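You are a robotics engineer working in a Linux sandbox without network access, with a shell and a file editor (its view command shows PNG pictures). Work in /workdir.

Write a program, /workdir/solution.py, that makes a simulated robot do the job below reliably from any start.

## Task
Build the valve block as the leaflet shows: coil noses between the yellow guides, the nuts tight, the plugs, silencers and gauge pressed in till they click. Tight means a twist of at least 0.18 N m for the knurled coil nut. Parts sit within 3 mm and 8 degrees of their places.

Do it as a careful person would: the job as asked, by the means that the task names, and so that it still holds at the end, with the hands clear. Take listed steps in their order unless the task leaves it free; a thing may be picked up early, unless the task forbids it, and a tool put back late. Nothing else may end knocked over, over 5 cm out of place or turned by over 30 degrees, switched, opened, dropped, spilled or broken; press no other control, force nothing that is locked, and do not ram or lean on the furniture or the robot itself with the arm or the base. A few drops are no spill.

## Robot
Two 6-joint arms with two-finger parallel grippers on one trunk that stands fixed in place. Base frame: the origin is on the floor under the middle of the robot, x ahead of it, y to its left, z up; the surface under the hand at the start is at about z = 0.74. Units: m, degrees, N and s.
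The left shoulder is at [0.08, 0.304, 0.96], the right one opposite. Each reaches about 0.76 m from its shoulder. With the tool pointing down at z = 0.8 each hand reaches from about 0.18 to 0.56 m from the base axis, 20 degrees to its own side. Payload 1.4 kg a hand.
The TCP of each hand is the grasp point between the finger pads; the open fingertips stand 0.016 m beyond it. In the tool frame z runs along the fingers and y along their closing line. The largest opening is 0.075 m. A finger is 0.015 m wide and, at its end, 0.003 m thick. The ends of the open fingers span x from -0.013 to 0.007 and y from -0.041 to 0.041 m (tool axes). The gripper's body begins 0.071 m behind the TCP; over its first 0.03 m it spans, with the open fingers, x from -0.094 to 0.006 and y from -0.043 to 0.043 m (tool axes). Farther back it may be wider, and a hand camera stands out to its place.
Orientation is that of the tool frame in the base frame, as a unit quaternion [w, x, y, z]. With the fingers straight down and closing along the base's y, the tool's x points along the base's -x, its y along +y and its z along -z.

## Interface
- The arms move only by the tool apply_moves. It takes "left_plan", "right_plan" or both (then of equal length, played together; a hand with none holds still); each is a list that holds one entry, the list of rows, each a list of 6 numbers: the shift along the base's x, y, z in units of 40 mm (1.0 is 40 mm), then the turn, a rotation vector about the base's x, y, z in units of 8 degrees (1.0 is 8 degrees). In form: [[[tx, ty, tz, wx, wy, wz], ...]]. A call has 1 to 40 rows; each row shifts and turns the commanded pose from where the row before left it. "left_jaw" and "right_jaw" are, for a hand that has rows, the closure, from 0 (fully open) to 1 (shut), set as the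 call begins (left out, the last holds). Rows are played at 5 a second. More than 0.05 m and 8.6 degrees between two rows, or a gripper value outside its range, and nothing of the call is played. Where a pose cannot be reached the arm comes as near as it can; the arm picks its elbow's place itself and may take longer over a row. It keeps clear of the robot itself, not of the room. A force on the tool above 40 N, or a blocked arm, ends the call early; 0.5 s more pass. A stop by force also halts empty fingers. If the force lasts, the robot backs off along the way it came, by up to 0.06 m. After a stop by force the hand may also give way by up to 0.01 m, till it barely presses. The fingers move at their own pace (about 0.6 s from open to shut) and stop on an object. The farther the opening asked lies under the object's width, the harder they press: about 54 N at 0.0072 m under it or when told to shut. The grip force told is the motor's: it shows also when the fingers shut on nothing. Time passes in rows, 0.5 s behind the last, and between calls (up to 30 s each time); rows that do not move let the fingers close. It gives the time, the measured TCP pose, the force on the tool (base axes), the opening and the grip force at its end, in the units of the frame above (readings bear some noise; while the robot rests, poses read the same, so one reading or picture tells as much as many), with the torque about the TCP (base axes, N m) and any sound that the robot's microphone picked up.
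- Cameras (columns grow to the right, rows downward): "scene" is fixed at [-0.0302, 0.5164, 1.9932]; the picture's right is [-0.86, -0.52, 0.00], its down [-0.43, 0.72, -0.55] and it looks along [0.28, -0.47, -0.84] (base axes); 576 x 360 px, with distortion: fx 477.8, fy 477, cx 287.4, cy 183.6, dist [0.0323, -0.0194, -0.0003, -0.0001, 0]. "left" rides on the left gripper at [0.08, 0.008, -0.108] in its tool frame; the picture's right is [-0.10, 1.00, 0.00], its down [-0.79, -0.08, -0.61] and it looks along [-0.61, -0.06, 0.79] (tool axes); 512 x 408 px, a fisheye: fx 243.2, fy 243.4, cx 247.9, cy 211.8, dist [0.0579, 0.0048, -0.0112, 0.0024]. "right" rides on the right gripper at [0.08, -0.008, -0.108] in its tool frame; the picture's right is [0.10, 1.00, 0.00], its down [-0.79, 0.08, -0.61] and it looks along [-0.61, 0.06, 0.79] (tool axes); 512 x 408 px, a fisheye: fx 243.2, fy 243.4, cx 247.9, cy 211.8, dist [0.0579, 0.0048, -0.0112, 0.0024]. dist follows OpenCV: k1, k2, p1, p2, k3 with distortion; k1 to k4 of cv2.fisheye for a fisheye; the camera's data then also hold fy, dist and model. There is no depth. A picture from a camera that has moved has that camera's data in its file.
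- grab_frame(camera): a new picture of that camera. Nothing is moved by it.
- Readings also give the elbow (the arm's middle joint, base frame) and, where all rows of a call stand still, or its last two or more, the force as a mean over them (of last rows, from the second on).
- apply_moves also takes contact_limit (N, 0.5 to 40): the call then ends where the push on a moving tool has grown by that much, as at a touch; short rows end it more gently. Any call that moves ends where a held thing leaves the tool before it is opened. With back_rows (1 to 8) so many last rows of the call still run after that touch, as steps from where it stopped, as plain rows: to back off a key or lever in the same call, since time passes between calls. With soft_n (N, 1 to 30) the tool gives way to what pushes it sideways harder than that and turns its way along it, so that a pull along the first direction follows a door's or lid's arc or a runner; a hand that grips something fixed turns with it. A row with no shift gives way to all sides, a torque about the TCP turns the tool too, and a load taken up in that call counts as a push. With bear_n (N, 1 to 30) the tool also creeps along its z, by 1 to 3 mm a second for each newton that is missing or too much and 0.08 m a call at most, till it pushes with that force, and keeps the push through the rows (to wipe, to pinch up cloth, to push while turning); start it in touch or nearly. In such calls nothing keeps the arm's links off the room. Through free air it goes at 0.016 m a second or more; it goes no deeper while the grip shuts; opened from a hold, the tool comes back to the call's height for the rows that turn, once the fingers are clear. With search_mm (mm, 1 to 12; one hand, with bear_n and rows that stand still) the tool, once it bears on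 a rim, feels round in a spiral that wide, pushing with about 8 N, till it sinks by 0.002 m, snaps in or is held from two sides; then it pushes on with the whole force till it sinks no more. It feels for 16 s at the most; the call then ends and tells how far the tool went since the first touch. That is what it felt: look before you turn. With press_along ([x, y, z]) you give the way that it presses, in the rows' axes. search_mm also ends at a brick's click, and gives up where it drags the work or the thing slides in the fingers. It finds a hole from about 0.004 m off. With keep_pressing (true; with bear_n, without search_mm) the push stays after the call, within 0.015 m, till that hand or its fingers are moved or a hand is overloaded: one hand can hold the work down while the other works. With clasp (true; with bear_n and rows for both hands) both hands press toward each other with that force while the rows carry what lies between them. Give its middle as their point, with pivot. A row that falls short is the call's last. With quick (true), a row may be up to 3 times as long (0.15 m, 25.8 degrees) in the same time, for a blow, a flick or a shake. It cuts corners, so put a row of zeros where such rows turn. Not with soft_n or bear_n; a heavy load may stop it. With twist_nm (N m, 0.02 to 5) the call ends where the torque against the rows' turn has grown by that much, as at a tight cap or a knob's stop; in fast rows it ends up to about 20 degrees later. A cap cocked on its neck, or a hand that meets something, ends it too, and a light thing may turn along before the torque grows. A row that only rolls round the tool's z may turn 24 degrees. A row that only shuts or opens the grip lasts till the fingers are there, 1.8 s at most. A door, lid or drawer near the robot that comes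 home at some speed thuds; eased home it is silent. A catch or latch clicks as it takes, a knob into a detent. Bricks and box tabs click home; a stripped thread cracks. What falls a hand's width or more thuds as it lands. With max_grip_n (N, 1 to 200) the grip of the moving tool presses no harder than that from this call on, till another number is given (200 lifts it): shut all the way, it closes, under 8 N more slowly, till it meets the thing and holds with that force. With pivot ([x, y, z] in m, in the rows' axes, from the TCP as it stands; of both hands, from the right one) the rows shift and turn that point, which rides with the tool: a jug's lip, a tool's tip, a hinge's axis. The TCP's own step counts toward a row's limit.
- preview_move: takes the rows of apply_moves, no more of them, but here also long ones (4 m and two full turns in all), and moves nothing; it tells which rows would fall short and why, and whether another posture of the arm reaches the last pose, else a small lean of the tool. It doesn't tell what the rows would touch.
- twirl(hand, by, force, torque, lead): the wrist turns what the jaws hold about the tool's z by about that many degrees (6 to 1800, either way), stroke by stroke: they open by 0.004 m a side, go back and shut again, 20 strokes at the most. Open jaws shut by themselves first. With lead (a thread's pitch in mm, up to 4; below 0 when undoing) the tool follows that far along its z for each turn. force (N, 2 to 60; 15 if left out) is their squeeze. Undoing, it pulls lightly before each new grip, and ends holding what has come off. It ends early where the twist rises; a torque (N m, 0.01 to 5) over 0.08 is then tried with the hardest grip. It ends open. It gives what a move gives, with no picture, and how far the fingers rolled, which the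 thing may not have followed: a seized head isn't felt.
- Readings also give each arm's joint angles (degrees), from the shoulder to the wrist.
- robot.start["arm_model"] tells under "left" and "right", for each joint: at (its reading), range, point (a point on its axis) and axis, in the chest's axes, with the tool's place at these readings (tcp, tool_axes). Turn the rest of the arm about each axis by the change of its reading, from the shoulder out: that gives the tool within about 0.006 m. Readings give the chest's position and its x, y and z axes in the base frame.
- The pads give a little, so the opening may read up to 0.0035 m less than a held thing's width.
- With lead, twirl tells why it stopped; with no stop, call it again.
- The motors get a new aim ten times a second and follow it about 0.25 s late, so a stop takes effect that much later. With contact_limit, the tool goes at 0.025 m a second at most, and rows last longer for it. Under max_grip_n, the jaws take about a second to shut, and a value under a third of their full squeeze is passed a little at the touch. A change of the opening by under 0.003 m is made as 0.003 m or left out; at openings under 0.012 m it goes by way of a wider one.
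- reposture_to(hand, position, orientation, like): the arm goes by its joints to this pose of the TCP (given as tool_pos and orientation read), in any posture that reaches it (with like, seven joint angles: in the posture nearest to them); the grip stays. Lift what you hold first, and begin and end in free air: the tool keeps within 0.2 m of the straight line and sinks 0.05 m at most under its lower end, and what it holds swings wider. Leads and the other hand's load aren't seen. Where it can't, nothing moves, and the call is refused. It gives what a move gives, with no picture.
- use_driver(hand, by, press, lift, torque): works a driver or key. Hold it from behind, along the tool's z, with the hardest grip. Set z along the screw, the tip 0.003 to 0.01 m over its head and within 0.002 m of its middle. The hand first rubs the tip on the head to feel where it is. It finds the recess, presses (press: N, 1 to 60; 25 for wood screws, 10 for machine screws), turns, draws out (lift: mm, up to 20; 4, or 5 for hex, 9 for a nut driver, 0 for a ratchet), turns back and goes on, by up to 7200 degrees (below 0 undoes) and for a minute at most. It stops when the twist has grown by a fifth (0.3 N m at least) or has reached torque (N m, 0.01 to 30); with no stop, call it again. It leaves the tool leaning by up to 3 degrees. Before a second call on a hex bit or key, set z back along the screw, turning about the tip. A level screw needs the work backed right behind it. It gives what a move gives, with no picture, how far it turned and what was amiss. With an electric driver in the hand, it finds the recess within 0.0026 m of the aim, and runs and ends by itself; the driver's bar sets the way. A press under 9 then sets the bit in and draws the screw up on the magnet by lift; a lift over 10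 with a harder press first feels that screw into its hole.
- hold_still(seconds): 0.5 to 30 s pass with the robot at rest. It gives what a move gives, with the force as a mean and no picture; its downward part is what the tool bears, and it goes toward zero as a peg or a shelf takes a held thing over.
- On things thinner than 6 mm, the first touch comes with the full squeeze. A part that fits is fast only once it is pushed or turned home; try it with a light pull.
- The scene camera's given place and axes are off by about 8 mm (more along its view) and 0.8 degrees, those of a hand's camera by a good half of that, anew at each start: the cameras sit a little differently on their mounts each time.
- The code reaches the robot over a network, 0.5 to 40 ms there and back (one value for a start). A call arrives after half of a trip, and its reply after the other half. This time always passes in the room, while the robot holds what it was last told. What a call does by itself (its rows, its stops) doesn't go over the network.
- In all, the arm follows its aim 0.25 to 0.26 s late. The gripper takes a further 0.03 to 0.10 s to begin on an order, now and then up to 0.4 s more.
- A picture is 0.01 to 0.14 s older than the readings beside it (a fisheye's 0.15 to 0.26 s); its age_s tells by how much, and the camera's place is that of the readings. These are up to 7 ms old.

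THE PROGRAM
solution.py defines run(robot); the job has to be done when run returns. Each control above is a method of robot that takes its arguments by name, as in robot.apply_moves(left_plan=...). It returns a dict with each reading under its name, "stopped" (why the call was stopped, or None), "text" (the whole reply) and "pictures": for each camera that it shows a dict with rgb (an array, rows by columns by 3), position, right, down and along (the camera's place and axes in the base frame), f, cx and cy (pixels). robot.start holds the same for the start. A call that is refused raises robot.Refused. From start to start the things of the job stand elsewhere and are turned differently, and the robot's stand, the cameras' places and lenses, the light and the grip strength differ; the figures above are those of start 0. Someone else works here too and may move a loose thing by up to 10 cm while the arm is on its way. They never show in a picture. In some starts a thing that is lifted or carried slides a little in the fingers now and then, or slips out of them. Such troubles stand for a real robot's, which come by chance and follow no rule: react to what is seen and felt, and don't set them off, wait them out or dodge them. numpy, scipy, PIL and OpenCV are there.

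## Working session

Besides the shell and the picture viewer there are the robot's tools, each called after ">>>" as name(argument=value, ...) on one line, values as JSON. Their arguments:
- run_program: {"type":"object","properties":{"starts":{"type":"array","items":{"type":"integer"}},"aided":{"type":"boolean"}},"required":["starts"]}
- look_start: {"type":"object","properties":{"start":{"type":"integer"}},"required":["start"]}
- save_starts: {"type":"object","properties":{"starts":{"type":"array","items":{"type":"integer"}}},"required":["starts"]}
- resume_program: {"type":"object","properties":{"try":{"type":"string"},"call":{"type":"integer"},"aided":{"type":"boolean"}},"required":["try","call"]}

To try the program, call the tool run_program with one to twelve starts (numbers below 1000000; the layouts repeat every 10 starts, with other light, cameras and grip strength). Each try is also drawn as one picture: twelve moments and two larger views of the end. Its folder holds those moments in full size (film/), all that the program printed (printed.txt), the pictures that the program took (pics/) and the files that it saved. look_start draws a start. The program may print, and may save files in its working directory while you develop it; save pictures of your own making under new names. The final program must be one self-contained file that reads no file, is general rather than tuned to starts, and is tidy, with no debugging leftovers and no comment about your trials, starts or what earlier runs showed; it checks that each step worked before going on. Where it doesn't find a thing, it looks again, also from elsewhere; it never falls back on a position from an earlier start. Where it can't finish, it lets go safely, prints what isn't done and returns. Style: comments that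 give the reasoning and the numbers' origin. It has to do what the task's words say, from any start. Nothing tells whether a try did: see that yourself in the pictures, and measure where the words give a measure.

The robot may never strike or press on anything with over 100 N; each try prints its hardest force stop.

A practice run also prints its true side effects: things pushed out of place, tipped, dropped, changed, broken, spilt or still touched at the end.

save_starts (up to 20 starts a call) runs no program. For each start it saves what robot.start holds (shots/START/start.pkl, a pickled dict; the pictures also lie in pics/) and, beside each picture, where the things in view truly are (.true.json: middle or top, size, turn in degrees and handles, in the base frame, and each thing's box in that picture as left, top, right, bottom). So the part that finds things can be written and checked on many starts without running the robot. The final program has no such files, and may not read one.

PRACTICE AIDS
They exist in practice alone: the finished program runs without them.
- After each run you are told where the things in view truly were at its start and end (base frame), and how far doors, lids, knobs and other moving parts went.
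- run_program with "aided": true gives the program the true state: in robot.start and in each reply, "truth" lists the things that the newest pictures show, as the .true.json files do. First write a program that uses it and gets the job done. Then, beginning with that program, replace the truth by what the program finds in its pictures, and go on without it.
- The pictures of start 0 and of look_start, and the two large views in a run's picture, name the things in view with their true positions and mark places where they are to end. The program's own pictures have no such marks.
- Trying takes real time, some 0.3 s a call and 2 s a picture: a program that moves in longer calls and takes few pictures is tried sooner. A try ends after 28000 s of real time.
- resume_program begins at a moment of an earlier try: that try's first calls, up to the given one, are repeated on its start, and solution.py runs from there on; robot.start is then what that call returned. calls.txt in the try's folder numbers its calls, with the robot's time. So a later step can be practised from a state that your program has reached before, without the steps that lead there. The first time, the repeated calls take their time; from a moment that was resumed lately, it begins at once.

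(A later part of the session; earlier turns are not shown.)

```bash
cd /workdir && cat src/25_search.py src/30_things.py src/40_kinematics.py src/45_hand.py
```

```text
# ---------------------------------------------------------------------------
# Finding things by their colours.  Edges give a place to a fraction of a
# millimetre, but only from nearby; colours find it from anywhere.
# ---------------------------------------------------------------------------

def tones(rgb):
    """Brightness and two colour ratios as logarithms, so that shade changes only the first."""
    log = np.log(rgb + 15)
    return np.stack([log.mean(-1), log[..., 0] - log[..., 2], log[..., 1] - (log[..., 0] + log[..., 2]) / 2], -1)


# A surface is a material seen either as a wall (even number) or from above (odd).
# The hand's shadow takes up to 0.3 off the brightness, and walls take on some of the bench's blue.
SURFACE_TONES = tones(np.stack([WALL_PALETTE, PALETTE], 1).reshape(-1, 3)) - (0.15, 0, 0)
SURFACE_SPREAD = np.stack([np.maximum(TONE_SPREAD, (0.3, 0.08, 0.025)), np.maximum(TONE_SPREAD, (0.3, 0, 0))], 1).reshape(-1, 3)


def surface_of(material, normal):
    return 2 * material + (normal[..., 2] > 0.5)


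def likeness(tone, surface):
    """The density of these tones on that surface; long tails allow for glints and shadows."""
    spread = SURFACE_SPREAD[surface]
    return (1 + (((tone - SURFACE_TONES[surface]) / spread) ** 2).sum(-1) / 8) ** -5.5 / spread.prod(-1)


def commonness(tone):
    """The density of these tones on any surface at all."""
    return np.mean([likeness(tone, s) for s in range(len(SURFACE_TONES))], axis=0) + 2


def search(view, scene, shape, places, reach, cell, count=4):
    """The best matches, as (score, pose), of the shape shifted level from each of these poses in turn.

    The picture is flattened onto the level of the shape's middle, where a shift of the
    thing is a shift of its image.  `scene` is what else is known to be there.  The score
    is the mean gain in log likelihood over the thing's pixels, times their area in mm^2.
    """
    eye = view.pose[:3, 3]
    middle = np.mean([carry(p, UP * shape.height / 2) for p in places], axis=0)
    corners = np.vstack([carry(p, shape.corners) for p in places])
    if eye[2] < corners[:, 2].max() + 15:
        return []
    cover = eye + (corners - eye) * ((middle[2] - eye[2]) / (corners[:, 2:] - eye[2])) - middle
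    half, slide = np.ceil(np.abs(cover[:, :2]).max(0) / cell).astype(int) + 3, int(np.ceil(reach / cell))
    # From too low a camera the thing's image is stretched beyond use.
    if half.max() > 150:
        return []
    x, y = (np.arange(-n - slide, n + slide + 1) * cell for n in half)
    ground = middle + np.stack([*np.meshgrid(x, y, indexing="ij"), np.zeros((len(x), len(y)))], -1)
    pixels, rays = view.project(ground), unit(ground - eye)
    tone, seen = tones(view.sample(pixels, view.rgb)), view.sees(pixels)
    depth, material, normal, _ = cast(view, scene, rays.reshape(-1, 3))
    background = surface_of(material, normal).reshape(seen.shape)
    seen &= depth.reshape(seen.shape) > norm(ground - eye) - 1.5 * shape.bound
    if not seen.any():
        return []
    if shape.bound < 50:
        # A small thing may lie wholly in the hand's shadow, which darkens its surroundings as much.
        tone[..., 0] -= np.clip(np.median((tone - SURFACE_TONES[background])[seen, 0]) + 0.1, -0.6, 0)
    known, common = likeness(tone, background), commonness(tone)

    @functools.lru_cache(None)
    def evidence(surface):
        """Without the thing, a pixel shows the known scene or something unknown, at even odds."""
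        like = known if surface is None else likeness(tone, surface)
        return (np.log((0.9 * like + 0.1 * common) / (0.5 * known + 0.5 * common)) * seen).astype(np.float32)

    window = rays[slide:len(x) - slide, slide:len(y) - slide]
    matches = []
    for place in places:
        turn = place[:3, :3]
        distance, material, normal = shape.cast((eye - place[:3, 3]) @ turn, window.reshape(-1, 3) @ turn)
        inside = np.isfinite(distance).reshape(window.shape[:2]).astype(np.uint8)
        surfaces = surface_of(material, normal @ turn.T).reshape(inside.shape)
        masks = {s: inside * (surfaces == s) for s in np.unique(surfaces[inside > 0])}
        masks[None] = cv2.dilate(inside, np.ones((7, 7))) - cv2.dilate(inside, np.ones((3, 3)))
        score = sum(cv2.matchTemplate(evidence(s), mask.astype(np.float32), cv2.TM_CCORR) for s, mask in masks.items())
        peaks = np.argwhere(score == cv2.dilate(score, np.ones((7, 7))))
        for i, j in peaks[np.argsort(-score[tuple(peaks.T)])[:count]]:
            matches.append((score[i, j] * cell ** 2, shifted(place, ((i - slide) * cell, (j - slide) * cell, 0))))
    return matches


def distinct(matches, distance, angle, count):
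    """The best matches that differ from each other in place or in turn."""
    kept = []
    for score, place in sorted(matches, key=lambda match: -match[0]):
        gaps = [difference(place, other) for _, other in kept]
        if all(norm(gap[:3]) > distance or norm(gap[3:]) > angle for gap in gaps):
            kept.append((score, place))
            if len(kept) == count:
                break
    return kept
# ---------------------------------------------------------------------------
# The things of the job, measured from close-up pictures.  Each has its origin
# in the middle of its foot; a coil has it on the axis of its bore.  The feet
# are chamfered, so that their edges show a little above the origin.
# ---------------------------------------------------------------------------

VALVES = (-58.0, 0.0, 58.0)      # x of the three valves along the manifold
STEM_Y, SOCKET_Y = 26.2, -38.0
EXHAUSTS = ((118.3, 3.1), (118.3, 43.1))
GAUGE_PORT = (-118.1, 22.1)
NESTS = (-60.0, 0.0, 60.0)       # x of the places along a holder
HOLDER_PLATE = slab(0, 0, 88, 64, (1.5, 10), "grey")
LEAFLET_ON_STAND = pose((0, 0, 6), rotation((0, 30 * DEG, 0)))
BENCH_TOP = 740.0


def well(x, y, outer, inner, z, material):
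    """The four walls of a rectangular socket."""
    mid, half = np.add(outer, inner) / 2, np.subtract(outer, inner) / 2
    return ([slab(x + s * mid[0], y, half[0], outer[1], z, material) for s in (-1, 1)]
            + [slab(x, y + s * mid[1], outer[0], half[1], z, material) for s in (-1, 1)])


def manifold_solids():
    solids = [slab(0, 0, 150, 66, (0, 10), "plate"),
              box((-86.9, 86.9), (-57.1, -10.6), (10, 41), "grey"),
              box((-94.4, 94.4), (-10.6, 56.5), (10, 40.7), "alu"),
              box((-137.5, 137.5), (-10.6, 56.5), (10, 32.5), "alu"),
              rod(*GAUGE_PORT, 9.5, (32.5, 44.3), "brass"), rod(*GAUGE_PORT, 9.5, (44.3, 47), "black"),
              rod(*GAUGE_PORT, 6, mark(47), "hole")]
    solids += [rod(x, -43.1, 4, mark(13.1), "alu") for x in (-125.1, 125.1)]
    for port in EXHAUSTS:
        solids += [rod(*port, 8.5, (32.5, 45.7), "brass"), rod(*port, 8.6, (45.7, 46.2), "blue"),
                   rod(*port, 3.85, mark(46.2), "hole")]
    for x in VALVES:
        solids += [box((x - 15.7, x + 15.7), (-8.3, 53.5), (40.7, 62.7), "alu"),
                   rod(x, STEM_Y, 4.7, (62.7, 87.4), "steel"), rod(x, STEM_Y, 4.2, (87.4, 101.4), "steel")]
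        solids += [slab(x + s * 10.2, 4.6, 2.25, 4.8, (62.7, 71.3), "yellow") for s in (-1, 1)]
        solids += [rod(x + s * 10, 49, 1.3, mark(63), "hole") for s in (-1, 1)]
        solids += well(x, SOCKET_Y, (10.3, 7.3), (7.3, 4.3), (41, 49.3), "black")
    return solids


def fittings_holder_solids():
    solids = [HOLDER_PLATE]
    for x in NESTS:
        solids += well(x, -35.8, (11, 8), (8.2, 5.1), (10, 17.8), "grey")
        solids.append(rod(x, 30.5, 9.2 if x > 0 else 8.3, (10, 24.5), "grey"))
    return solids


SHAPES = {
    "manifold": Shape(manifold_solids()),
    "fittings holder": Shape(fittings_holder_solids()),
    "solenoid holder": Shape([HOLDER_PLATE] + [rod(x, y, 3.6, (10, 18), "grey") for x in NESTS for y in (-35.5, 36)]),
    "holder": Shape([HOLDER_PLATE]),
    "leaflet": Shape([slab(1, 0, 1, 211, (0, 302), "white")]),
    "coil": Shape([box((-11.8, 11.8), (-14.9, 14.8), (0.7, 30), "black"), box((-7, 7), (-26.8, -14.9), (0.5, 21.8), "grey"),
                   rod(0, 0, 5.4, mark(30), "hole"), rod(0, 0, 5.4, mark(0.7), "hole")]
                  + [box(mark(s * 11.8), (-10.1, 10.1), (7.9, 24.3), "label") for s in (-1, 1)]),
    "nut": Shape([rod(0, 0, 12.2, (4.3, 16), "yellow"), rod(0, 0, 8.5, (0, 4.3), "yellow"),
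                  rod(0, 0, 4.3, mark(16), "hole"), rod(0, 0, 4.3, mark(0), "hole")]),
    "plug": Shape([slab(0, 0, 10.3, 7.5, (8.8, 27.9), "orange"), slab(0, 0, 7, 3.8, (0.9, 8.8), "black"),
                   rod(0, 0, 3, mark(29.3), "lamp")]),
    "silencer": Shape([rod(0, 0, 7.7, (19.2, 44.9), "white"), rod(0, 0, 7.8, (14.2, 19.2), "blue"),
                       rod(0, 0, 3.8, (0.6, 14.2), "blue")]),
    "gauge": Shape([rod(0, 0, 18.6, (22.7, 42.5), "black"), rod(0, 0, 18.5, mark(42.5), "white"),
                    rod(0, 0, 4.8, (0.9, 22.7), "brass")]),
}

# The leaflet's steps in their order: each part's pose when it is home, in the manifold's frame.
SEATS = {
    "coil": [upright(x, STEM_Y, 62.6) for x in VALVES],
    "nut": [upright(x, STEM_Y, 92.5) for x in VALVES],
    "plug": [upright(x, SOCKET_Y, 41) for x in VALVES],
    "silencer": [upright(*port, 33.4) for port in EXHAUSTS],
    "gauge": [upright(*GAUGE_PORT, 33.4)],
}
# For each kind: its height over its seat when it stands on the rim, the height under which
# it has surely entered, and the push that makes it enter.
ENTRY = {"coil": (39.5, 33, 4), "nut": (9.8, 8.3, 4), "plug": (8.3, 4.5, 20), "silencer": (13, 8, 6), "gauge": (14, 9, 6)}
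# ---------------------------------------------------------------------------
# The arm's geometry.  Joint angles (rad) are: azimuth, three pitches, the
# wrist's lean out of the arm's plane, and the roll.  Everything takes stacks.
# ---------------------------------------------------------------------------

# From robot.start["arm_model"]: link lengths, the forearm's kink, and the TCP
# as seen from the point where the last two axes cross.
SHOULDER_OUT, UPPER_ARM, FOREARM, WRIST_DROP, KINK = 20.0, 264.0, 252.2, 74.0, 13.76 * DEG
TCP_FROM_WRIST = np.array([44.0, 0.0, 166.0])
JOINT_LOW = np.array([-140, -88, 24, -88, -88, -118]) * DEG     # the elbow is kept 10 degrees short of straight
JOINT_HIGH = np.array([140, 118, 175, 88, 88, 118]) * DEG


def _plane(azimuth):
    c, s = np.cos(azimuth), np.sin(azimuth)
    return np.stack([c, s, 0 * c], -1), np.stack([-s, c, 0 * c], -1)


def _pitched(out, pitch):
    return out * np.sin(pitch)[..., None] + UP * np.cos(pitch)[..., None]


def forward(shoulder, q):
    """The tool's pose, and a point on each joint's axis with its direction."""
    q = np.moveaxis(np.asarray(q, float), -1, 0)
    out, side = _plane(q[0])
    pitch = q[1] + q[2] + q[3]
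    root = shoulder + SHOULDER_OUT * out
    elbow = root + UPPER_ARM * _pitched(out, q[1])
    knuckle = elbow + FOREARM * _pitched(out, q[1] + q[2] - KINK)
    ahead, back = _pitched(out, pitch), _pitched(out, pitch + np.pi / 2)
    wrist = knuckle + WRIST_DROP * ahead
    z = ahead * np.cos(q[4])[..., None] + side * np.sin(q[4])[..., None]
    x = back * np.cos(q[5])[..., None] + np.cross(z, back) * np.sin(q[5])[..., None]
    tool = np.zeros(q.shape[1:] + (4, 4))
    tool[..., :3, :] = np.stack([x, np.cross(z, x), z, wrist + TCP_FROM_WRIST[0] * x + TCP_FROM_WRIST[2] * z], -1)
    tool[..., 3, 3] = 1
    points = np.stack([shoulder + 0 * out, root, elbow, knuckle, wrist, wrist], -2)
    return tool, points, np.stack([UP + 0 * out, side, side, side, -back, z], -2)


def joints_for(shoulder, tool):
    """Elbow-up joint angles for tool poses; out of reach, the elbow's is beyond its range."""
    x, z = tool[..., :3, 0], tool[..., :3, 2]
    wrist = tool[..., :3, 3] - tool[..., :3, :3] @ TCP_FROM_WRIST - shoulder
    azimuth = np.arctan2(wrist[..., 1], wrist[..., 0])
    out, side = _plane(azimuth)
    lean = np.arcsin(np.clip((z * side).sum(-1), -1, 1))
    pitch = np.arctan2((z * out).sum(-1), z[..., 2]) % (2 * np.pi)
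    back = _pitched(out, pitch + np.pi / 2)
    roll = np.arctan2((x * np.cross(z, back)).sum(-1), (x * back).sum(-1))
    span = wrist - SHOULDER_OUT * out - WRIST_DROP * _pitched(out, pitch)
    cosine = ((span ** 2).sum(-1) - UPPER_ARM ** 2 - FOREARM ** 2) / (2 * UPPER_ARM * FOREARM)
    bend = np.arccos(np.clip(cosine, -1, 1)) - np.maximum(cosine - 1, 0)
    upper = (np.arctan2((span * out).sum(-1), span[..., 2])
             - np.arctan2(FOREARM * np.sin(bend), UPPER_ARM + FOREARM * np.cos(bend)))
    return np.stack([azimuth, upper, bend + KINK, pitch - upper - bend - KINK, lean, roll], -1)


def within_limits(q):
    """The nearest allowed angles; an elbow that is bent more keeps the wrist's direction and the hand's pitch."""
    short = np.maximum(JOINT_LOW[2] - q[..., 2:3], 0)
    return np.clip(q + short * (0, -0.49, 1, -0.51, 0, 0), JOINT_LOW, JOINT_HIGH)


def jacobian(points, axes, at):
    """Shift of the point `at` (first three rows) and turn (last three) per radian of each joint."""
    return np.swapaxes(np.concatenate([np.cross(axes, at[..., None, :] - points), axes], -1), -1, -2)


class Calibration:
    """Where the tool truly is for given joint readings, learnt from what the camera sees.

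    The readings' error is nearly all a constant offset of each joint, together with a shift
    and lean of the whole arm.  About 0.7 mm and 0.15 degrees remain, which `local` takes
    up around the place of the last picture.
    """

    PRIOR = np.r_[np.array([8, 2, 2, 3, 3, 3]) * DEG, 40, 40, 8, 0.7 * DEG, 0.7 * DEG]
    REMAINDER = np.diag(np.r_[[0.8] * 3, [0.17 * DEG] * 3] ** 2)

    def __init__(self, shoulder, mount):
        self.shoulder, self.mount = shoulder, mount
        self.error, self.covariance = np.zeros(11), np.diag(self.PRIOR ** 2)
        self.base, self.local = np.eye(4), np.eye(4)
        self.sightings = []

    def tool(self, q):
        return self.local @ self.base @ forward(self.shoulder, q + self.error[:6])[0]

    def joints(self, tool):
        return joints_for(self.shoulder, inverse(self.local @ self.base) @ tool) - self.error[:6]

    def _camera(self, q):
        """The camera's pose without `local`, and how it moves with each error."""
        tool, points, axes = forward(self.shoulder, q + self.error[:6])
        camera = tool @ self.mount
        lean = jacobian(np.tile(self.shoulder, (2, 1)), np.eye(3)[:2], camera[:3, 3])
        return self.base @ camera, np.c_[jacobian(points, axes, camera[:3, 3]), np.eye(6)[:, :3], lean]

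    def camera(self, q):
        """The camera's likeliest pose and its covariance."""
        camera, rows = self._camera(q)
        return self.local @ camera, rows @ self.covariance @ rows.T + self.REMAINDER

    def cameras(self, postures):
        """The camera's poses in nearby postures, and their joint covariance.

        They share nearly all of their error; each has little of its own but the first joint's backlash.
        """
        poses, rows = zip(*map(self._camera, postures))
        pivot = np.tile(poses[0][:3, 3], (3, 1))
        shared = np.vstack([np.c_[np.eye(6)[:, :3], jacobian(pivot, np.eye(3), place[:3, 3])] for place in poses])
        own = [spread([0.15] * 3, [0.04] * 3) + np.outer(row[:, 0], row[:, 0]) * (0.1 * DEG) ** 2 for row in rows]
        return [self.local @ place for place in poses], shared @ spread([3] * 3, [0.3] * 3) @ shared.T + block_diag(*own)

    def learn(self, q, camera, information):
        """Take in a camera pose that a picture gave, and fit the errors to all such sightings."""
        weight = information @ np.linalg.inv(np.eye(6) + self.REMAINDER @ information)
        # Near repeats tell nothing new; the newest stands for them.
        self.sightings = [s for s in self.sightings if np.abs(s[0] - q).max() > 4 * DEG] + [(q, camera, weight)]
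        for _ in range(3):
            normal = np.diag(self.PRIOR ** -2)
            gradient = -normal @ self.error
            for joints, seen, weight in self.sightings:
                expected, rows = self._camera(joints)
                miss = difference(seen, expected)
                trust = weight / (1 + miss @ weight @ miss / 200) if len(self.sightings) > 4 else weight
                normal, gradient = normal + rows.T @ trust @ rows, gradient + rows.T @ trust @ miss
            self.covariance = np.linalg.inv(normal)
            self.error = self.error + self.covariance @ gradient
            self.base = shifted(turned(np.eye(4), np.r_[self.error[9:], 0], self.shoulder), self.error[6:9])
        self.local = camera @ inverse(self._camera(q)[0])
# ---------------------------------------------------------------------------
# The hand as its own camera sees it.  Figures are the right hand's, in the tool
# frame, measured from pictures at several openings; the left is its mirror image.
# ---------------------------------------------------------------------------

FULL_OPENING = 75.0
# Corners of a finger, with y counted outward from its pad.
TIP, KNEE = np.array([7.38, 2.73, 15.5]), np.array([7.4, 7.51, -11.66])
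HIP, ROOT = np.array([7.87, 24.48, -53.9]), np.array([9.97, 22.57, -62.22])
BACK_TIP, BACK_ROOT = np.array([-4.98, -0.46, 13.19]), np.array([-52.25, 2.36, -38.28])
# Edges of the open gripper's rack and housing that show between the fingers.
HOUSING_EDGES = np.array([[[9.38, -6.39, -64.82], [9.21, -24.59, -64.69]],
                          [[7.45, -2.67, -73.77], [5.51, -2.5, -70.16]],
                          [[1.01, 9.33, -70.64], [1.96, -1.84, -71.12]]])


def on_finger(points, opening, finger):
    return (np.asarray(points, float) + (0, opening / 2, 0)) * (1, finger, 1)


def between(a, b, count):
    return a + np.linspace(0, 1, count)[:, None] * (np.asarray(b) - a)


def hand_outline(mirror):
    """Points on the open hand's outline, with directions such that the dark side is the same."""
    lines = [(*edge, count, 1) for edge, count in zip(HOUSING_EDGES, (8, 4, 6))]
    for finger in (1, -1):
        tip, knee, hip, root, back, heel = on_finger([TIP, KNEE, HIP, ROOT, BACK_TIP, BACK_ROOT], FULL_OPENING, finger)
        lines += [(tip, knee, 8, -finger), (knee, hip, 10, -finger), (hip, root, 3, -finger),
                  (0.85 * heel + 0.15 * back, back, 12, -finger)]
    flip = np.array([1, mirror, 1])
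    return (np.vstack([between(a, b, count + 2)[1:-1] for a, b, count, _ in lines]) * flip,
            np.vstack([np.tile(unit(b - a) * sense * mirror, (count, 1)) for a, b, count, sense in lines]) * flip)


def find_mount(pictures, nominal, mirror):
    """The camera's true pose in the tool frame, from where the open fingers show in its pictures."""
    views = [View(picture) for picture in pictures]
    points, along = hand_outline(mirror)
    steps = np.arange(-12, 12.1, 1.5)
    shifts = np.stack(np.meshgrid(steps, steps, steps), -1).reshape(-1, 3)
    contrast = 0
    for view in views:
        view.pose = nominal
        across = unit(view.project(points + 0.5 * along) - view.project(points)) @ QUARTER_TURN
        pixels, light = view.project(points - shifts[:, None]), np.log(view.image[..., 0] + 10)
        contrast += np.clip(view.sample(pixels + 2.5 * across, light) - view.sample(pixels - 2.5 * across, light),
                            -0.2, 0.5).mean(1)
    offset = np.r_[shifts[contrast.argmax()], 0, 0, 0]
    # The mounts scatter by about 4 mm and half a degree.
    prior = np.diag(1 / np.array([4, 4, 4, 0.008, 0.008, 0.008]) ** 2)
    for reach in (5, 3, 2, 1.5, 1.5):
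        terms = []
        for view in views:
            view.pose = moved(nominal, offset)
            terms.append(edge_terms(view, points, along, np.tile([80.0, 0, 0], (len(points), 1)), reach))
        miss, clear, gain = (np.concatenate(term) for term in zip(*terms))
        rows = -np.c_[gain, np.cross(np.tile(points, (len(views), 1)) - views[0].pose[:3, 3], gain)]
        offset = offset + robust_step(rows, miss, 4 * clear / len(views), reach, prior, offset)[0]
    return moved(nominal, offset)


def hide_hand(view, mount, opening):
    """Take the hand's own pixels, and a rim of 2 px, out of what the view may use."""
    waist = np.array([-28, 1, KNEE[2]])
    pieces = [[(10, y, z) for y in (-62, 62) for z in (-62, -140)] + [(-94, y, -62) for y in (-62, 62)]]
    for finger in (1, -1):
        pieces += [on_finger([TIP, KNEE, TIP * (1, 0, 1), KNEE * (1, 0, 1), BACK_TIP + (0, 0, 2.5), waist], opening, finger),
                   on_finger([KNEE, HIP, ROOT, KNEE * (1, 0, 1), ROOT * (1, 0, 1), waist, (-74, 3, ROOT[2])], opening, finger)]
    hand = np.zeros(view.free.shape, np.uint8)
    for corners in map(np.array, pieces):
        points = np.vstack([between(a, b, 5) for a in corners for b in corners])
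        cv2.fillConvexPoly(hand, cv2.convexHull(np.rint(view.project_local(carry(inverse(mount), points))).astype(np.int32)), 1)
    view.free &= cv2.dilate(hand, cv2.getStructuringElement(cv2.MORPH_ELLIPSE, (5, 5))) == 0
```

```bash
cd /workdir && cat src/60_world.py
```

```text
# ---------------------------------------------------------------------------
# What is where.  The manifold is bolted down and ties the two arms' pictures
# together; all else is loose and is fitted anew in every picture.
# ---------------------------------------------------------------------------

STOCK = {"solenoid holder": {"coil": 3, "nut": 3}, "fittings holder": {"plug": 3, "silencer": 2, "gauge": 1}}
# The y of each kind's row of places on its holder.
ROWS = {"coil": 36.0, "nut": -35.5, "plug": -35.8, "silencer": 30.5, "gauge": 30.5}
# After what turn about its own axis a part looks the same; 0 for a round one.
PERIOD = {"coil": 2 * np.pi, "nut": 0, "plug": np.pi, "silencer": 0, "gauge": 0}
# The ways a part can come to rest, from upright to upside down, as turns (degrees) about its own x and y.
RESTS = {kind: [pose(matrix=rotation(np.r_[turn, 0] * DEG)) for turn in [(0, 0), (0, 90), *turns, (0, 180)]]
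         for kind, turns in {"coil": [(0, -90), (-90, 0), (90, 0)], "nut": [], "plug": [(90, 0)], "silencer": [], "gauge": []}.items()}
# Heights of the level faces that a part can rest on: valves, block, its ends, plates and bench.
FLOORS = BENCH_TOP + np.array([62.7, 41, 32.5, 10, 0])
# Rightly placed, a model finds over 0.6 of its edge points; wrongly, under 0.3, or half
# where one corner of a holder fits.
MATCHED, HOLDER_MATCHED = 0.45, 0.55
MAP_CELL = 10.0
MAP = np.stack(np.meshgrid(np.arange(200, 800, MAP_CELL), np.arange(-900, 901, MAP_CELL), [BENCH_TOP], indexing="ij"), -1)[:, :, 0]


def alike(kind, place):
    """The poses that cannot be told from this one."""
    return np.array([place @ upright(0, 0, 0, a) for a in np.arange(0, 2 * np.pi - 1e-6, PERIOD[kind] or 10 * DEG)])


def stands(place):
    return lean_of(place) < 14 * DEG


def attitudes(kind, rests, step):
    """The part in each of these rests and at every turn that looks different, its middle at the origin."""
    shape, found = SHAPES[kind], []
    for rest in rests:
        period = PERIOD[kind] if abs(rest[2, 2]) > 0.99 else 2 * np.pi
        found += [upright(0, 0, 0, a) @ rest @ pose(-UP * shape.height / 2) for a in np.arange(0, period or 1e-3, step * DEG)]
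    return found


def at_level(shape, place, level):
    """The pose, raised or lowered till the shape's lowest point is at this height."""
    return shifted(place, UP * (level + shape.depth(place[2, :3]) - place[2, 3]))


def within_work_area(point):
    return MAP[0, 0, 0] < point[0] < MAP[-1, 0, 0]


class World:
    def __init__(self):
        self.manifold, self.leaflet = None, None
        self.holders, self.parts = [], []
        self.bare = np.zeros(MAP.shape[:2], bool)      # where bare bench has been seen
        self.mishaps = []                              # the hand's poses where something went wrong
        self.decoys = []                               # things that were taken for a holder

    def scene(self, *without):
        return [b for b in (self.manifold, self.leaflet, *self.holders, *self.parts)
                if b and b not in without and b.state != "lost"]

    def loose(self, kind=None):
        return [part for part in self.parts if part.state == "loose" and kind in (None, part.name)]

    def holder_under(self, point):
        """No part is so slim that it could stand on the bench within 4 mm of a holder."""
        for holder in self.holders:
            if (np.abs(carry(inverse(holder.pose), point)[:2]) < holder.shape.half[0, :2] + 4).all():
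                return holder
        return None

    def riders(self, holder):
        return [part for part in self.loose() if self.holder_under(part.middle) is holder]

    def over_manifold(self, point, margin=0):
        return (np.abs(carry(inverse(self.manifold.pose), point)[:2]) < self.manifold.shape.half[0, :2] + margin).all()

    def seats(self, kind):
        return self.manifold.pose @ np.array(SEATS[kind])

    def at_seat(self, part):
        """Whether a part is on a stem or in a port; beside one, it would be over 11 mm off."""
        offsets = self.seats(part.name)[:, :3, 3] - part.position
        return ((norm(offsets[:, :2]) < 10) & (np.abs(offsets[:, 2]) < ENTRY[part.name][0])).any()

    def crowded(self, part):
        """Whether a part may be resting on or against something other than the bench."""
        return any(body.shape.clearance(carry(inverse(body.pose), [part.middle]))[0] < part.shape.bound + 12
                   for body in self.scene(part))

    def floor_at(self, point):
        shape, spot = self.manifold.shape, carry(inverse(self.manifold.pose), point)
        under = (np.abs(spot - shape.middle) < shape.half)[:, :2].all(1) & (shape.half[:, :2].min(1) > 12)
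        return BENCH_TOP + max([10 * bool(self.holder_under(point)), *shape.high[under, 2]])

    def find_manifold(self, view, around, yaws, reach):
        """Its pose as this view has it, with the camera's height and lean put right; or None."""
        shape, camera = SHAPES["manifold"], view.pose
        for _, place in distinct(search(view, [], shape, [around @ upright(0, 0, 0, a) for a in yaws], reach, 6), 30, 0.4, 6):
            finer = search(view, [], shape, [place @ upright(0, 0, 0, a * DEG) for a in (-8, -4, 0, 4, 8)], 24, 3)
            body = Body("manifold", shape, max(finer, key=lambda match: match[0], default=(0, place))[1])
            share, count, information = fit(view, [body], {body: FIXED}, spread([120] * 3, [30] * 3), (6, 5, 4, 3, 2, 1.5))
            if share[body] > 0.55 and count[body] > 300:
                return body.pose, information
            view.pose = camera
        return None

    def anchor(self, arm, view, q):
        """Calibrate an arm from a view of the manifold, which is first searched for."""
        if self.manifold:
            found = self.find_manifold(view, self.manifold.pose, np.array([-10, 0, 10]) * DEG, 100)
        else:
            found = self.find_manifold(view, upright(500, 0, BENCH_TOP), np.arange(0, 360, 10) * DEG, 380)
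        if found:
            self.manifold = self.manifold or Body("manifold", SHAPES["manifold"], found[0])
            change = self.manifold.pose @ inverse(found[0])
            view.pose, turn = change @ view.pose, block_diag(change[:3, :3], change[:3, :3])
            arm.calibration.learn(q, view.pose, turn @ found[1] @ turn.T)
        return bool(found)

    def find_leaflet(self, views):
        """The leaflet is white just inside its border and darker just outside."""
        def border(grow):
            half, top = 211 + grow, 302 + grow
            return carry(LEAFLET_ON_STAND, np.vstack([between((0, -half, -grow), np.array((0, half, -grow)), 24)] + [
                between((0, s * half, 0), np.array((0, s * half, top)), 12) for s in (-1, 1)]))

        best = np.array([720.0, self.manifold.position[1], 0.0])
        for span, grow in (((160, 240, 16 * DEG), 14), ((25, 35, 4 * DEG), 4)):
            trials = best + span * np.stack(np.meshgrid(*(np.linspace(-1, 1, n) for n in (21, 21, 7))), -1).reshape(-1, 3)
            places, score = np.array([upright(x, y, BENCH_TOP, yaw) for x, y, yaw in trials]), 0
            for view in views:
                inner, outer = (view.project(border(g) @ np.swapaxes(places[:, :3, :3], 1, 2) + places[:, None, :3, 3])
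                                for g in (-grow, grow))
                step = np.log((view.sample(inner, view.rgb)[..., 0] + 15) / (view.sample(outer, view.rgb)[..., 0] + 15))
                white = view.sample(inner, view.rgb)[..., 0] > 135
                score = score + (np.clip(step, -0.3, 0.5) * (white & view.sees(inner) & view.sees(outer))).sum(1)
            best = trials[score.argmax()]
        if score.max() > 10:
            self.leaflet = Body("leaflet", SHAPES["leaflet"], upright(*best[:2], BENCH_TOP, best[2]) @ LEAFLET_ON_STAND)

    def map_bench(self, view):
        pixels = view.project(MAP)
        tone = tones(view.sample(pixels, view.rgb))
        self.bare |= view.sees(pixels) & (likeness(tone, 1) > 3 * commonness(tone))

    def bench_sides(self):
        """The y of the bench's right and left ends, as far as they were seen; a wall may stand there."""
        y = MAP[0, self.bare.sum(0) >= 12, 1]
        return (y.min(), y.max()) if len(y) else (-450.0, 450.0)

    def best_fit(self, view, body, matches, covariance, enough):
        """The match, refined, at which the body's edges fit best; None if none fits well enough."""
        scene, best = self.scene(body) + [body], (0, None)
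        start = {thing: thing.pose for thing in (body, *self.riders(body))}
        for weight, place in matches:
            for thing in start:
                thing.pose = place @ inverse(start[body]) @ start[thing]
            share, count, _ = fit(view, scene, {body: covariance(body)}, reaches=(4, 3, 2, 1.5))
            if share[body] > enough and count[body] >= 20:
                best = max(best, (weight * share[body], body.pose), key=lambda entry: entry[0])
        for thing, place in start.items():
            thing.pose = place
        return best[1]

    def find_holder(self, view, holder, around, yaws, reach):
        """Its grey changes much with the light, so its colour only proposes places and the edges decide.

        A holder that was moved is searched for nearby, where the best colour match is the right one.
        """
        count, enough = (1, 0.35) if holder.name in STOCK else (5, HOLDER_MATCHED)
        matches = search(view, self.scene(holder, *self.parts), holder.shape,
                         [around @ upright(0, 0, 0, a) for a in yaws], reach, 4)
        # The grey rail along the bench's back and the manifold's plate look much like a holder.
        matches = [(score, place) for score, place in matches if score > 1500 and within_work_area(place[:3, 3])
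                   and not self.over_manifold(place[:3, 3], 45)
                   and all(norm(place[:3, 3] - other.position) > 120 for other in self.holders if other is not holder)
                   and all(norm(place[:3, 3] - other.position) > 40 for other in self.decoys)]
        found = self.best_fit(view, holder, [(score ** 0.2, place) for score, place in distinct(matches, 20, 0.3, count)],
                              lambda body: spread((15, 15, 3), (1, 1, 5)), enough)
        if found is not None:
            self.move_holder(holder, upright(*found[:2, 3], BENCH_TOP, yaw_of(found)))
        return found is not None

    def find_holders(self, view):
        while len(self.holders) < len(STOCK):
            holder = Body("holder", SHAPES["holder"], np.eye(4))
            if not self.find_holder(view, holder, upright(500, view.pose[1, 3], BENCH_TOP), np.arange(0, 180, 7.5) * DEG, 380):
                break
            self.holders.append(holder)

    def put_to_rest(self, part):
        """Take out the lean and the height that the pictures' errors gave a part, unless they may be real."""
        ups = np.vstack([alike(part.name, rest)[:, 2, :3] for rest in RESTS[part.name]])
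        up = part.pose[:3, :3] @ ups[(ups @ part.pose[2, :3]).argmax()]
        straight = turned(part.pose, unit(np.cross(up, UP)) * np.arccos(min(up[2], 1)) * (up[2] > np.cos(14 * DEG)), part.middle)
        level = at_level(part.shape, straight, self.floor_at(part.middle))
        if abs(level[2, 3] - straight[2, 3]) < 3.5 or not self.crowded(part):
            part.pose = level

    def freedom(self, body):
        """How a body may differ from where it is thought to be; a nut or a fallen part may lean on a peg."""
        if body.name not in PERIOD:
            return FIXED if body is self.manifold else spread((4, 4, 0), (0, 0, 2))
        if stands(body.pose):
            return spread((4, 4, 0.4), (3, 3, 8) if body.name == "nut" else (0.7, 0.7, 8), body.pose[:3, :3].T)
        return spread((4, 4, 1.5), (4, 4, 8), body.pose[:3, :3].T)

    def guesses(self, view, part, around, reach, fallen):
        """Poses within `reach` of a place at which the colours suggest the part, with their scores."""
        scene, kind, matches = self.scene(part), part.name, []
        turns = attitudes(kind, RESTS[kind], 20) if fallen else attitudes(kind, RESTS[kind][:1], 15)
        # The view of a tall thing changes with its place, so the area is searched in tiles.
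        tiles = np.arange(-int(reach / 80 + 0.49), int(reach / 80 + 0.49) + 1) * 80
        for x, y in itertools.product(around[0] + tiles, around[1] + tiles):
            middle = np.array([x, y, self.floor_at((x, y, BENCH_TOP))])
            cell = max(1.2, norm(middle - view.pose[:3, 3]) / 240)
            places = [at_level(part.shape, shifted(turn, middle), middle[2]) for turn in turns]
            matches += search(view, scene, part.shape, places, min(reach, 44), cell, 2)
        matches = [(score, self.grounded(view, part, place)) for score, place in sorted(matches, key=lambda m: -m[0])[:200]
                   if score > 0.5 * part.shape.radius * part.shape.height]
        return [(score, place) for score, place in matches if (fallen or place[2, 3] < BENCH_TOP + 12) and self.vacant(part, place)]

    def vacant(self, part, place):
        """Whether no other part is known to be there; no two middles come nearer than 15 mm."""
        middle = carry(place, UP * part.shape.height / 2)
        return all(norm(middle - other.middle) > 13 for other in self.scene(part) if other.name in PERIOD)

    def suspects(self, view, part, around):
        """The two likeliest places of a lost part's middle; a true match scores over its radius times its height."""
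        shape = part.shape
        spots = [(score, pose(carry(place, UP * shape.height / 2))) for score, place in self.guesses(view, part, around, 110, True)]
        return [spot[:3, 3] for score, spot in distinct(spots, 25, 1, 2) if score > shape.radius * shape.height]

    def find_part(self, view, part, around, reach):
        """The pose of a standing part within `reach` of a place; where the colours fail, it may still be in a nest."""
        matches = distinct(self.guesses(view, part, around, reach, False), 6, 0.6, 4)
        nests = [holder.pose @ upright(x, ROWS[part.name], 10) for holder in self.holders for x in NESTS
                 if part.name in STOCK.get(holder.name, ())]
        matches += [(1, nest) for nest in nests if norm(nest[:3, 3] - around) < reach and self.vacant(part, nest)]
        return self.best_fit(view, part, matches, self.freedom, MATCHED)

    def crossed(self, views, part, places, reach):
        """Each pose, with its score, moved to where the lines of sight to its best matches cross."""
        tables = [(view.pose[:3, 3], search(view, self.scene(part), part.shape, places, reach, 1.3, 1)) for view in views]
        tables, half = [(eye, table) for eye, table in tables if table], UP * part.shape.height / 2
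        matches = []
        for k, place in enumerate(places):
            middle = carry(place, half)
            sights = [(eye - middle, unit(carry(table[k][1], half) - eye)) for eye, table in tables]
            # A slight pull to the old place settles the distance where the lines are all alike.
            normal = sum(np.eye(3) - np.outer(sight, sight) for _, sight in sights) + 0.02 * np.eye(3)
            shift = np.linalg.solve(normal, sum((eye - sight * (sight @ eye) for eye, sight in sights), np.zeros(3)))
            matches.append((sum(table[k][0] for _, table in tables), shifted(place, shift)))
        return matches

    def make_out(self, views, part):
        """Settle how a part lies, leaning or not, from pictures of several sides; gives the share of edges found."""
        spins = np.arange(0, PERIOD[part.name] or 1e-3, 30 * DEG)
        rests = [pose(matrix=rotation((0, tilt * DEG, 0)) @ rotation(UP * spin))
                 for tilt in range(0, 181, 30) for spin in (spins if tilt % 180 else [0])]
        matches = self.crossed(views, part, [shifted(turn, part.middle) for turn in attitudes(part.name, rests, 30)], 20)
        scene, cameras, best = self.scene(part) + [part], [view.pose for view in views], (0, part.pose)
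        for _, part.pose in distinct([match for match in matches if self.vacant(part, match[1])], 6, 40 * DEG, 8):
            for step in (12, 6):
                turns = np.array(list(itertools.product((-step, 0, step), repeat=3))) * DEG
                _, part.pose = max(self.crossed(views, part, [turned(part.pose, turn, part.middle) for turn in turns], 4),
                                   key=lambda match: match[0])
            fit(views[0], scene, {part: spread([2] * 3, [5] * 3)}, block_diag(*[spread([1] * 3, [0.1] * 3)] * len(views)),
                (4, 3, 2, 1.5), views[1:])
            found = np.array([[result[part] for result in fit(view, scene, {part: FIXED}, reaches=[1.5])[:2]] for view in views])
            share = found[:, 0] @ found[:, 1] / (found[:, 1].sum() + 10)
            best = max(best, (share * self.vacant(part, part.pose), part.pose), key=lambda entry: entry[0])
            for view, camera in zip(views, cameras):
                view.pose = camera
        part.pose = best[1]
        return best[0]

    def grounded(self, view, part, place):
        """The pose, slid along the line of sight onto the first face that can bear it."""
        middle = carry(place, UP * part.shape.height / 2)
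        sight = (middle - view.pose[:3, 3]) / (middle[2] - view.pose[2, 3])
        for level in FLOORS:
            slide = sight * (at_level(part.shape, place, level) - place)[2, 3]
            if self.floor_at(middle + slide) > level - 1:
                break
        return shifted(place, slide)

    def unseen(self, holder):
        """The kinds of the parts that belong on a holder and have not been seen yet, one entry to a part."""
        stocks = [STOCK[holder.name]] if holder.name in STOCK else STOCK.values()
        return [kind for stock in stocks for kind, count in stock.items()
                for _ in range(count - sum(part.name == kind for part in self.parts))]

    def find_stock(self, view, holder):
        absent = set()
        for kind in self.unseen(holder):
            part = Body(kind, SHAPES[kind], holder.pose)
            part.pose = None if kind in absent else self.find_part(view, part, holder.position, 110)
            if part.pose is None:
                absent.add(kind)
            else:
                self.parts.append(part)

    def name_holder(self, holder):
        """Tell from the parts on a holder which one it is and which way round it stands."""
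        on_it = self.riders(holder)
        if holder.name not in STOCK and len(on_it) >= 3:
            holder.name = max(STOCK, key=lambda name: sum(part.name in STOCK[name] for part in on_it))
            holder.shape = SHAPES[holder.name]
            if sum(carry(inverse(holder.pose), part.position)[1] * ROWS[part.name] for part in on_it) < 0:
                holder.pose = holder.pose @ upright(0, 0, 0, np.pi)

    def in_view(self, view, body):
        """Near enough, and seen steeply enough, for the picture to tell its place to a millimetre."""
        offset = body.middle - view.pose[:3, 3]
        return (norm(offset) < 340 and norm(offset[:2]) < -2 * offset[2]
                and view.sees(view.project(carry(body.pose, body.shape.corners))).any())

    def move_holder(self, holder, place):
        """Move a holder, and with it the parts on it."""
        for part in self.riders(holder):
            part.pose = place @ inverse(holder.pose) @ part.pose
        holder.pose = place

    def match(self, view, bodies):
        """Fit the camera and these bodies to the picture, leaving all where they were.

        In a new posture the camera may be 10 mm off, more than edges can bridge, so other
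        places are tried.  Gives the poses found, and what `fit` gives.
        """
        def shifts():
            yield ORIGIN
            if count.get(self.manifold, 0) > 200:
                yield -best_shift(view, self.scene(), [self.manifold], 12, 12)
            yield from (7 * UP, -7 * UP)

        start, best = {thing: thing.pose for thing in (view, *self.holders, *self.parts)}, (-1,)
        for shift in shifts():
            view.pose = shifted(view.pose, shift)
            for holder in set(bodies) & set(self.holders):
                self.move_holder(holder, shifted(holder.pose, best_shift(view, self.scene(), [holder, *self.riders(holder)], 16)))
            share, count, information = fit(view, self.scene(), {body: self.freedom(body) for body in bodies},
                                            view.covariance, (7, 5, 3, 2, 1.5))
            quality = np.average(list(share.values()), weights=np.clip(list(count.values()), 1e-3, 150)) - 0.05 * shift.any()
            best = max(best, (quality, {thing: thing.pose for thing in start}, share, count, information), key=lambda entry: entry[0])
            for thing, place in start.items():
                thing.pose = place
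            if best[0] > 0.68:
                break
        return best[1:]

    def track(self, arm, view):
        """Bring the camera and the loose things in view up to date; gives the parts that were found."""
        for part in self.loose():
            self.put_to_rest(part)
        dropped = []
        for attempt in range(3):
            bodies = [body for body in (*self.holders, *self.loose()) if self.in_view(view, body)] + [self.manifold]
            bodies = [body for body in bodies if body not in dropped]
            if not bodies:
                break
            poses, share, count, information = self.match(view, bodies)
            lost = [body for body in bodies if body.name not in PERIOD and share[body] < MATCHED and count[body] > 0]
            if not lost:
                view.pose = poses[view]
                arm.calibration.learn(arm.q, view.pose, information)
                for holder in set(bodies) & set(self.holders):
                    self.move_holder(holder, poses[holder])
                    holder.state = "loose" if count[holder] > 60 else holder.state
                # The undersides of fallen parts are modelled less well, and may glint.
                seen = [part for part in self.loose() if part in bodies and count[part] >= 20
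                        and share[part] > (0.5 if stands(part.pose) else 0.3)]
                for part in seen:
                    part.pose = poses[part]
                return seen
            for body in lost:
                if body is self.manifold:
                    found = not attempt and count[body] > 300 and self.in_view(view, body) and self.anchor(arm, view, arm.q)
                else:
                    found = not attempt and count[body] > 60 and self.find_holder(view, body, body.pose, np.arange(-88, 89, 4) * DEG, 130)
                    body.state = "doubtful" if count[body] > 60 else body.state
                dropped += [] if found else [body]
        return []

    def check_grip(self, arm, view):
        """See how the held part lies between the pads; False if it does not show there.

        One picture tells little along the line of sight.  So the part is taken to lie as it
        was gripped, but for a slide, which its weight makes a downward one.
        """
        part, tool = arm.held, arm.tool
        start, ahead = tool @ arm.first_grip, unit(np.cross(tool[:3, 1], UP))
        axes = start[:3, :3].T @ np.c_[ahead, tool[:3, 1], np.cross(ahead, tool[:3, 1])]
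        best = (MATCHED - 0.05, None)
        for down in (0, 4, 8, -4, 12, 17, 22, 27):
            part.pose = shifted(start, -down * UP)
            # The farther it has slid, the more freely it swings.
            loose = spread((0.6, 0.3, 4), (0.3, max(2, down / 2), 0.5), axes)
            share, count, _ = fit(view, self.scene(), {part: loose}, reaches=(4, 3, 2, 1.5))
            best = max(best, (share[part] * (count[part] >= 15), part.pose), key=lambda entry: entry[0])
            # The least slide that fits is taken, as the rim of a port behind the part may fit a greater one better.
            if best[0] > 0.55:
                break
        if best[1] is not None:
            arm.grip = inverse(tool) @ best[1]
        part.pose = tool @ arm.grip
        return best[1] is not None

    def look(self, arm):
        """Take a picture and bring the world up to date; gives the view and the parts seen in it."""
        view = arm.view(arm.picture(), arm.q, arm.opening)
        seen = self.track(arm, view)
        return view, seen + [arm.held] * bool(arm.held and self.check_grip(arm, view))

    def look_closer(self, arm, views, parts):
        """Add a picture to those of a descent toward these parts, and fit them all together.

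        The lines of sight cross, which gives the distance.  Gives the parts that ought to show and do not.
        """
        views.insert(0, arm.view(arm.picture(), arm.q, arm.opening))
        poses, covariance = arm.calibration.cameras([view.q for view in views])
        for view, place in zip(views, poses):
            view.pose = place
        bodies = [*parts, self.manifold, *(holder for holder in self.holders if self.in_view(views[-1], holder))]
        share, count, information = fit(views[0], self.scene(), {body: self.freedom(body) for body in bodies},
                                        covariance, (5, 3, 2, 1.5), views[1:])
        arm.calibration.learn(arm.q, views[0].pose, information)
        return [part for part in parts if share[part] < 0.25 and count[part] >= 20]
```

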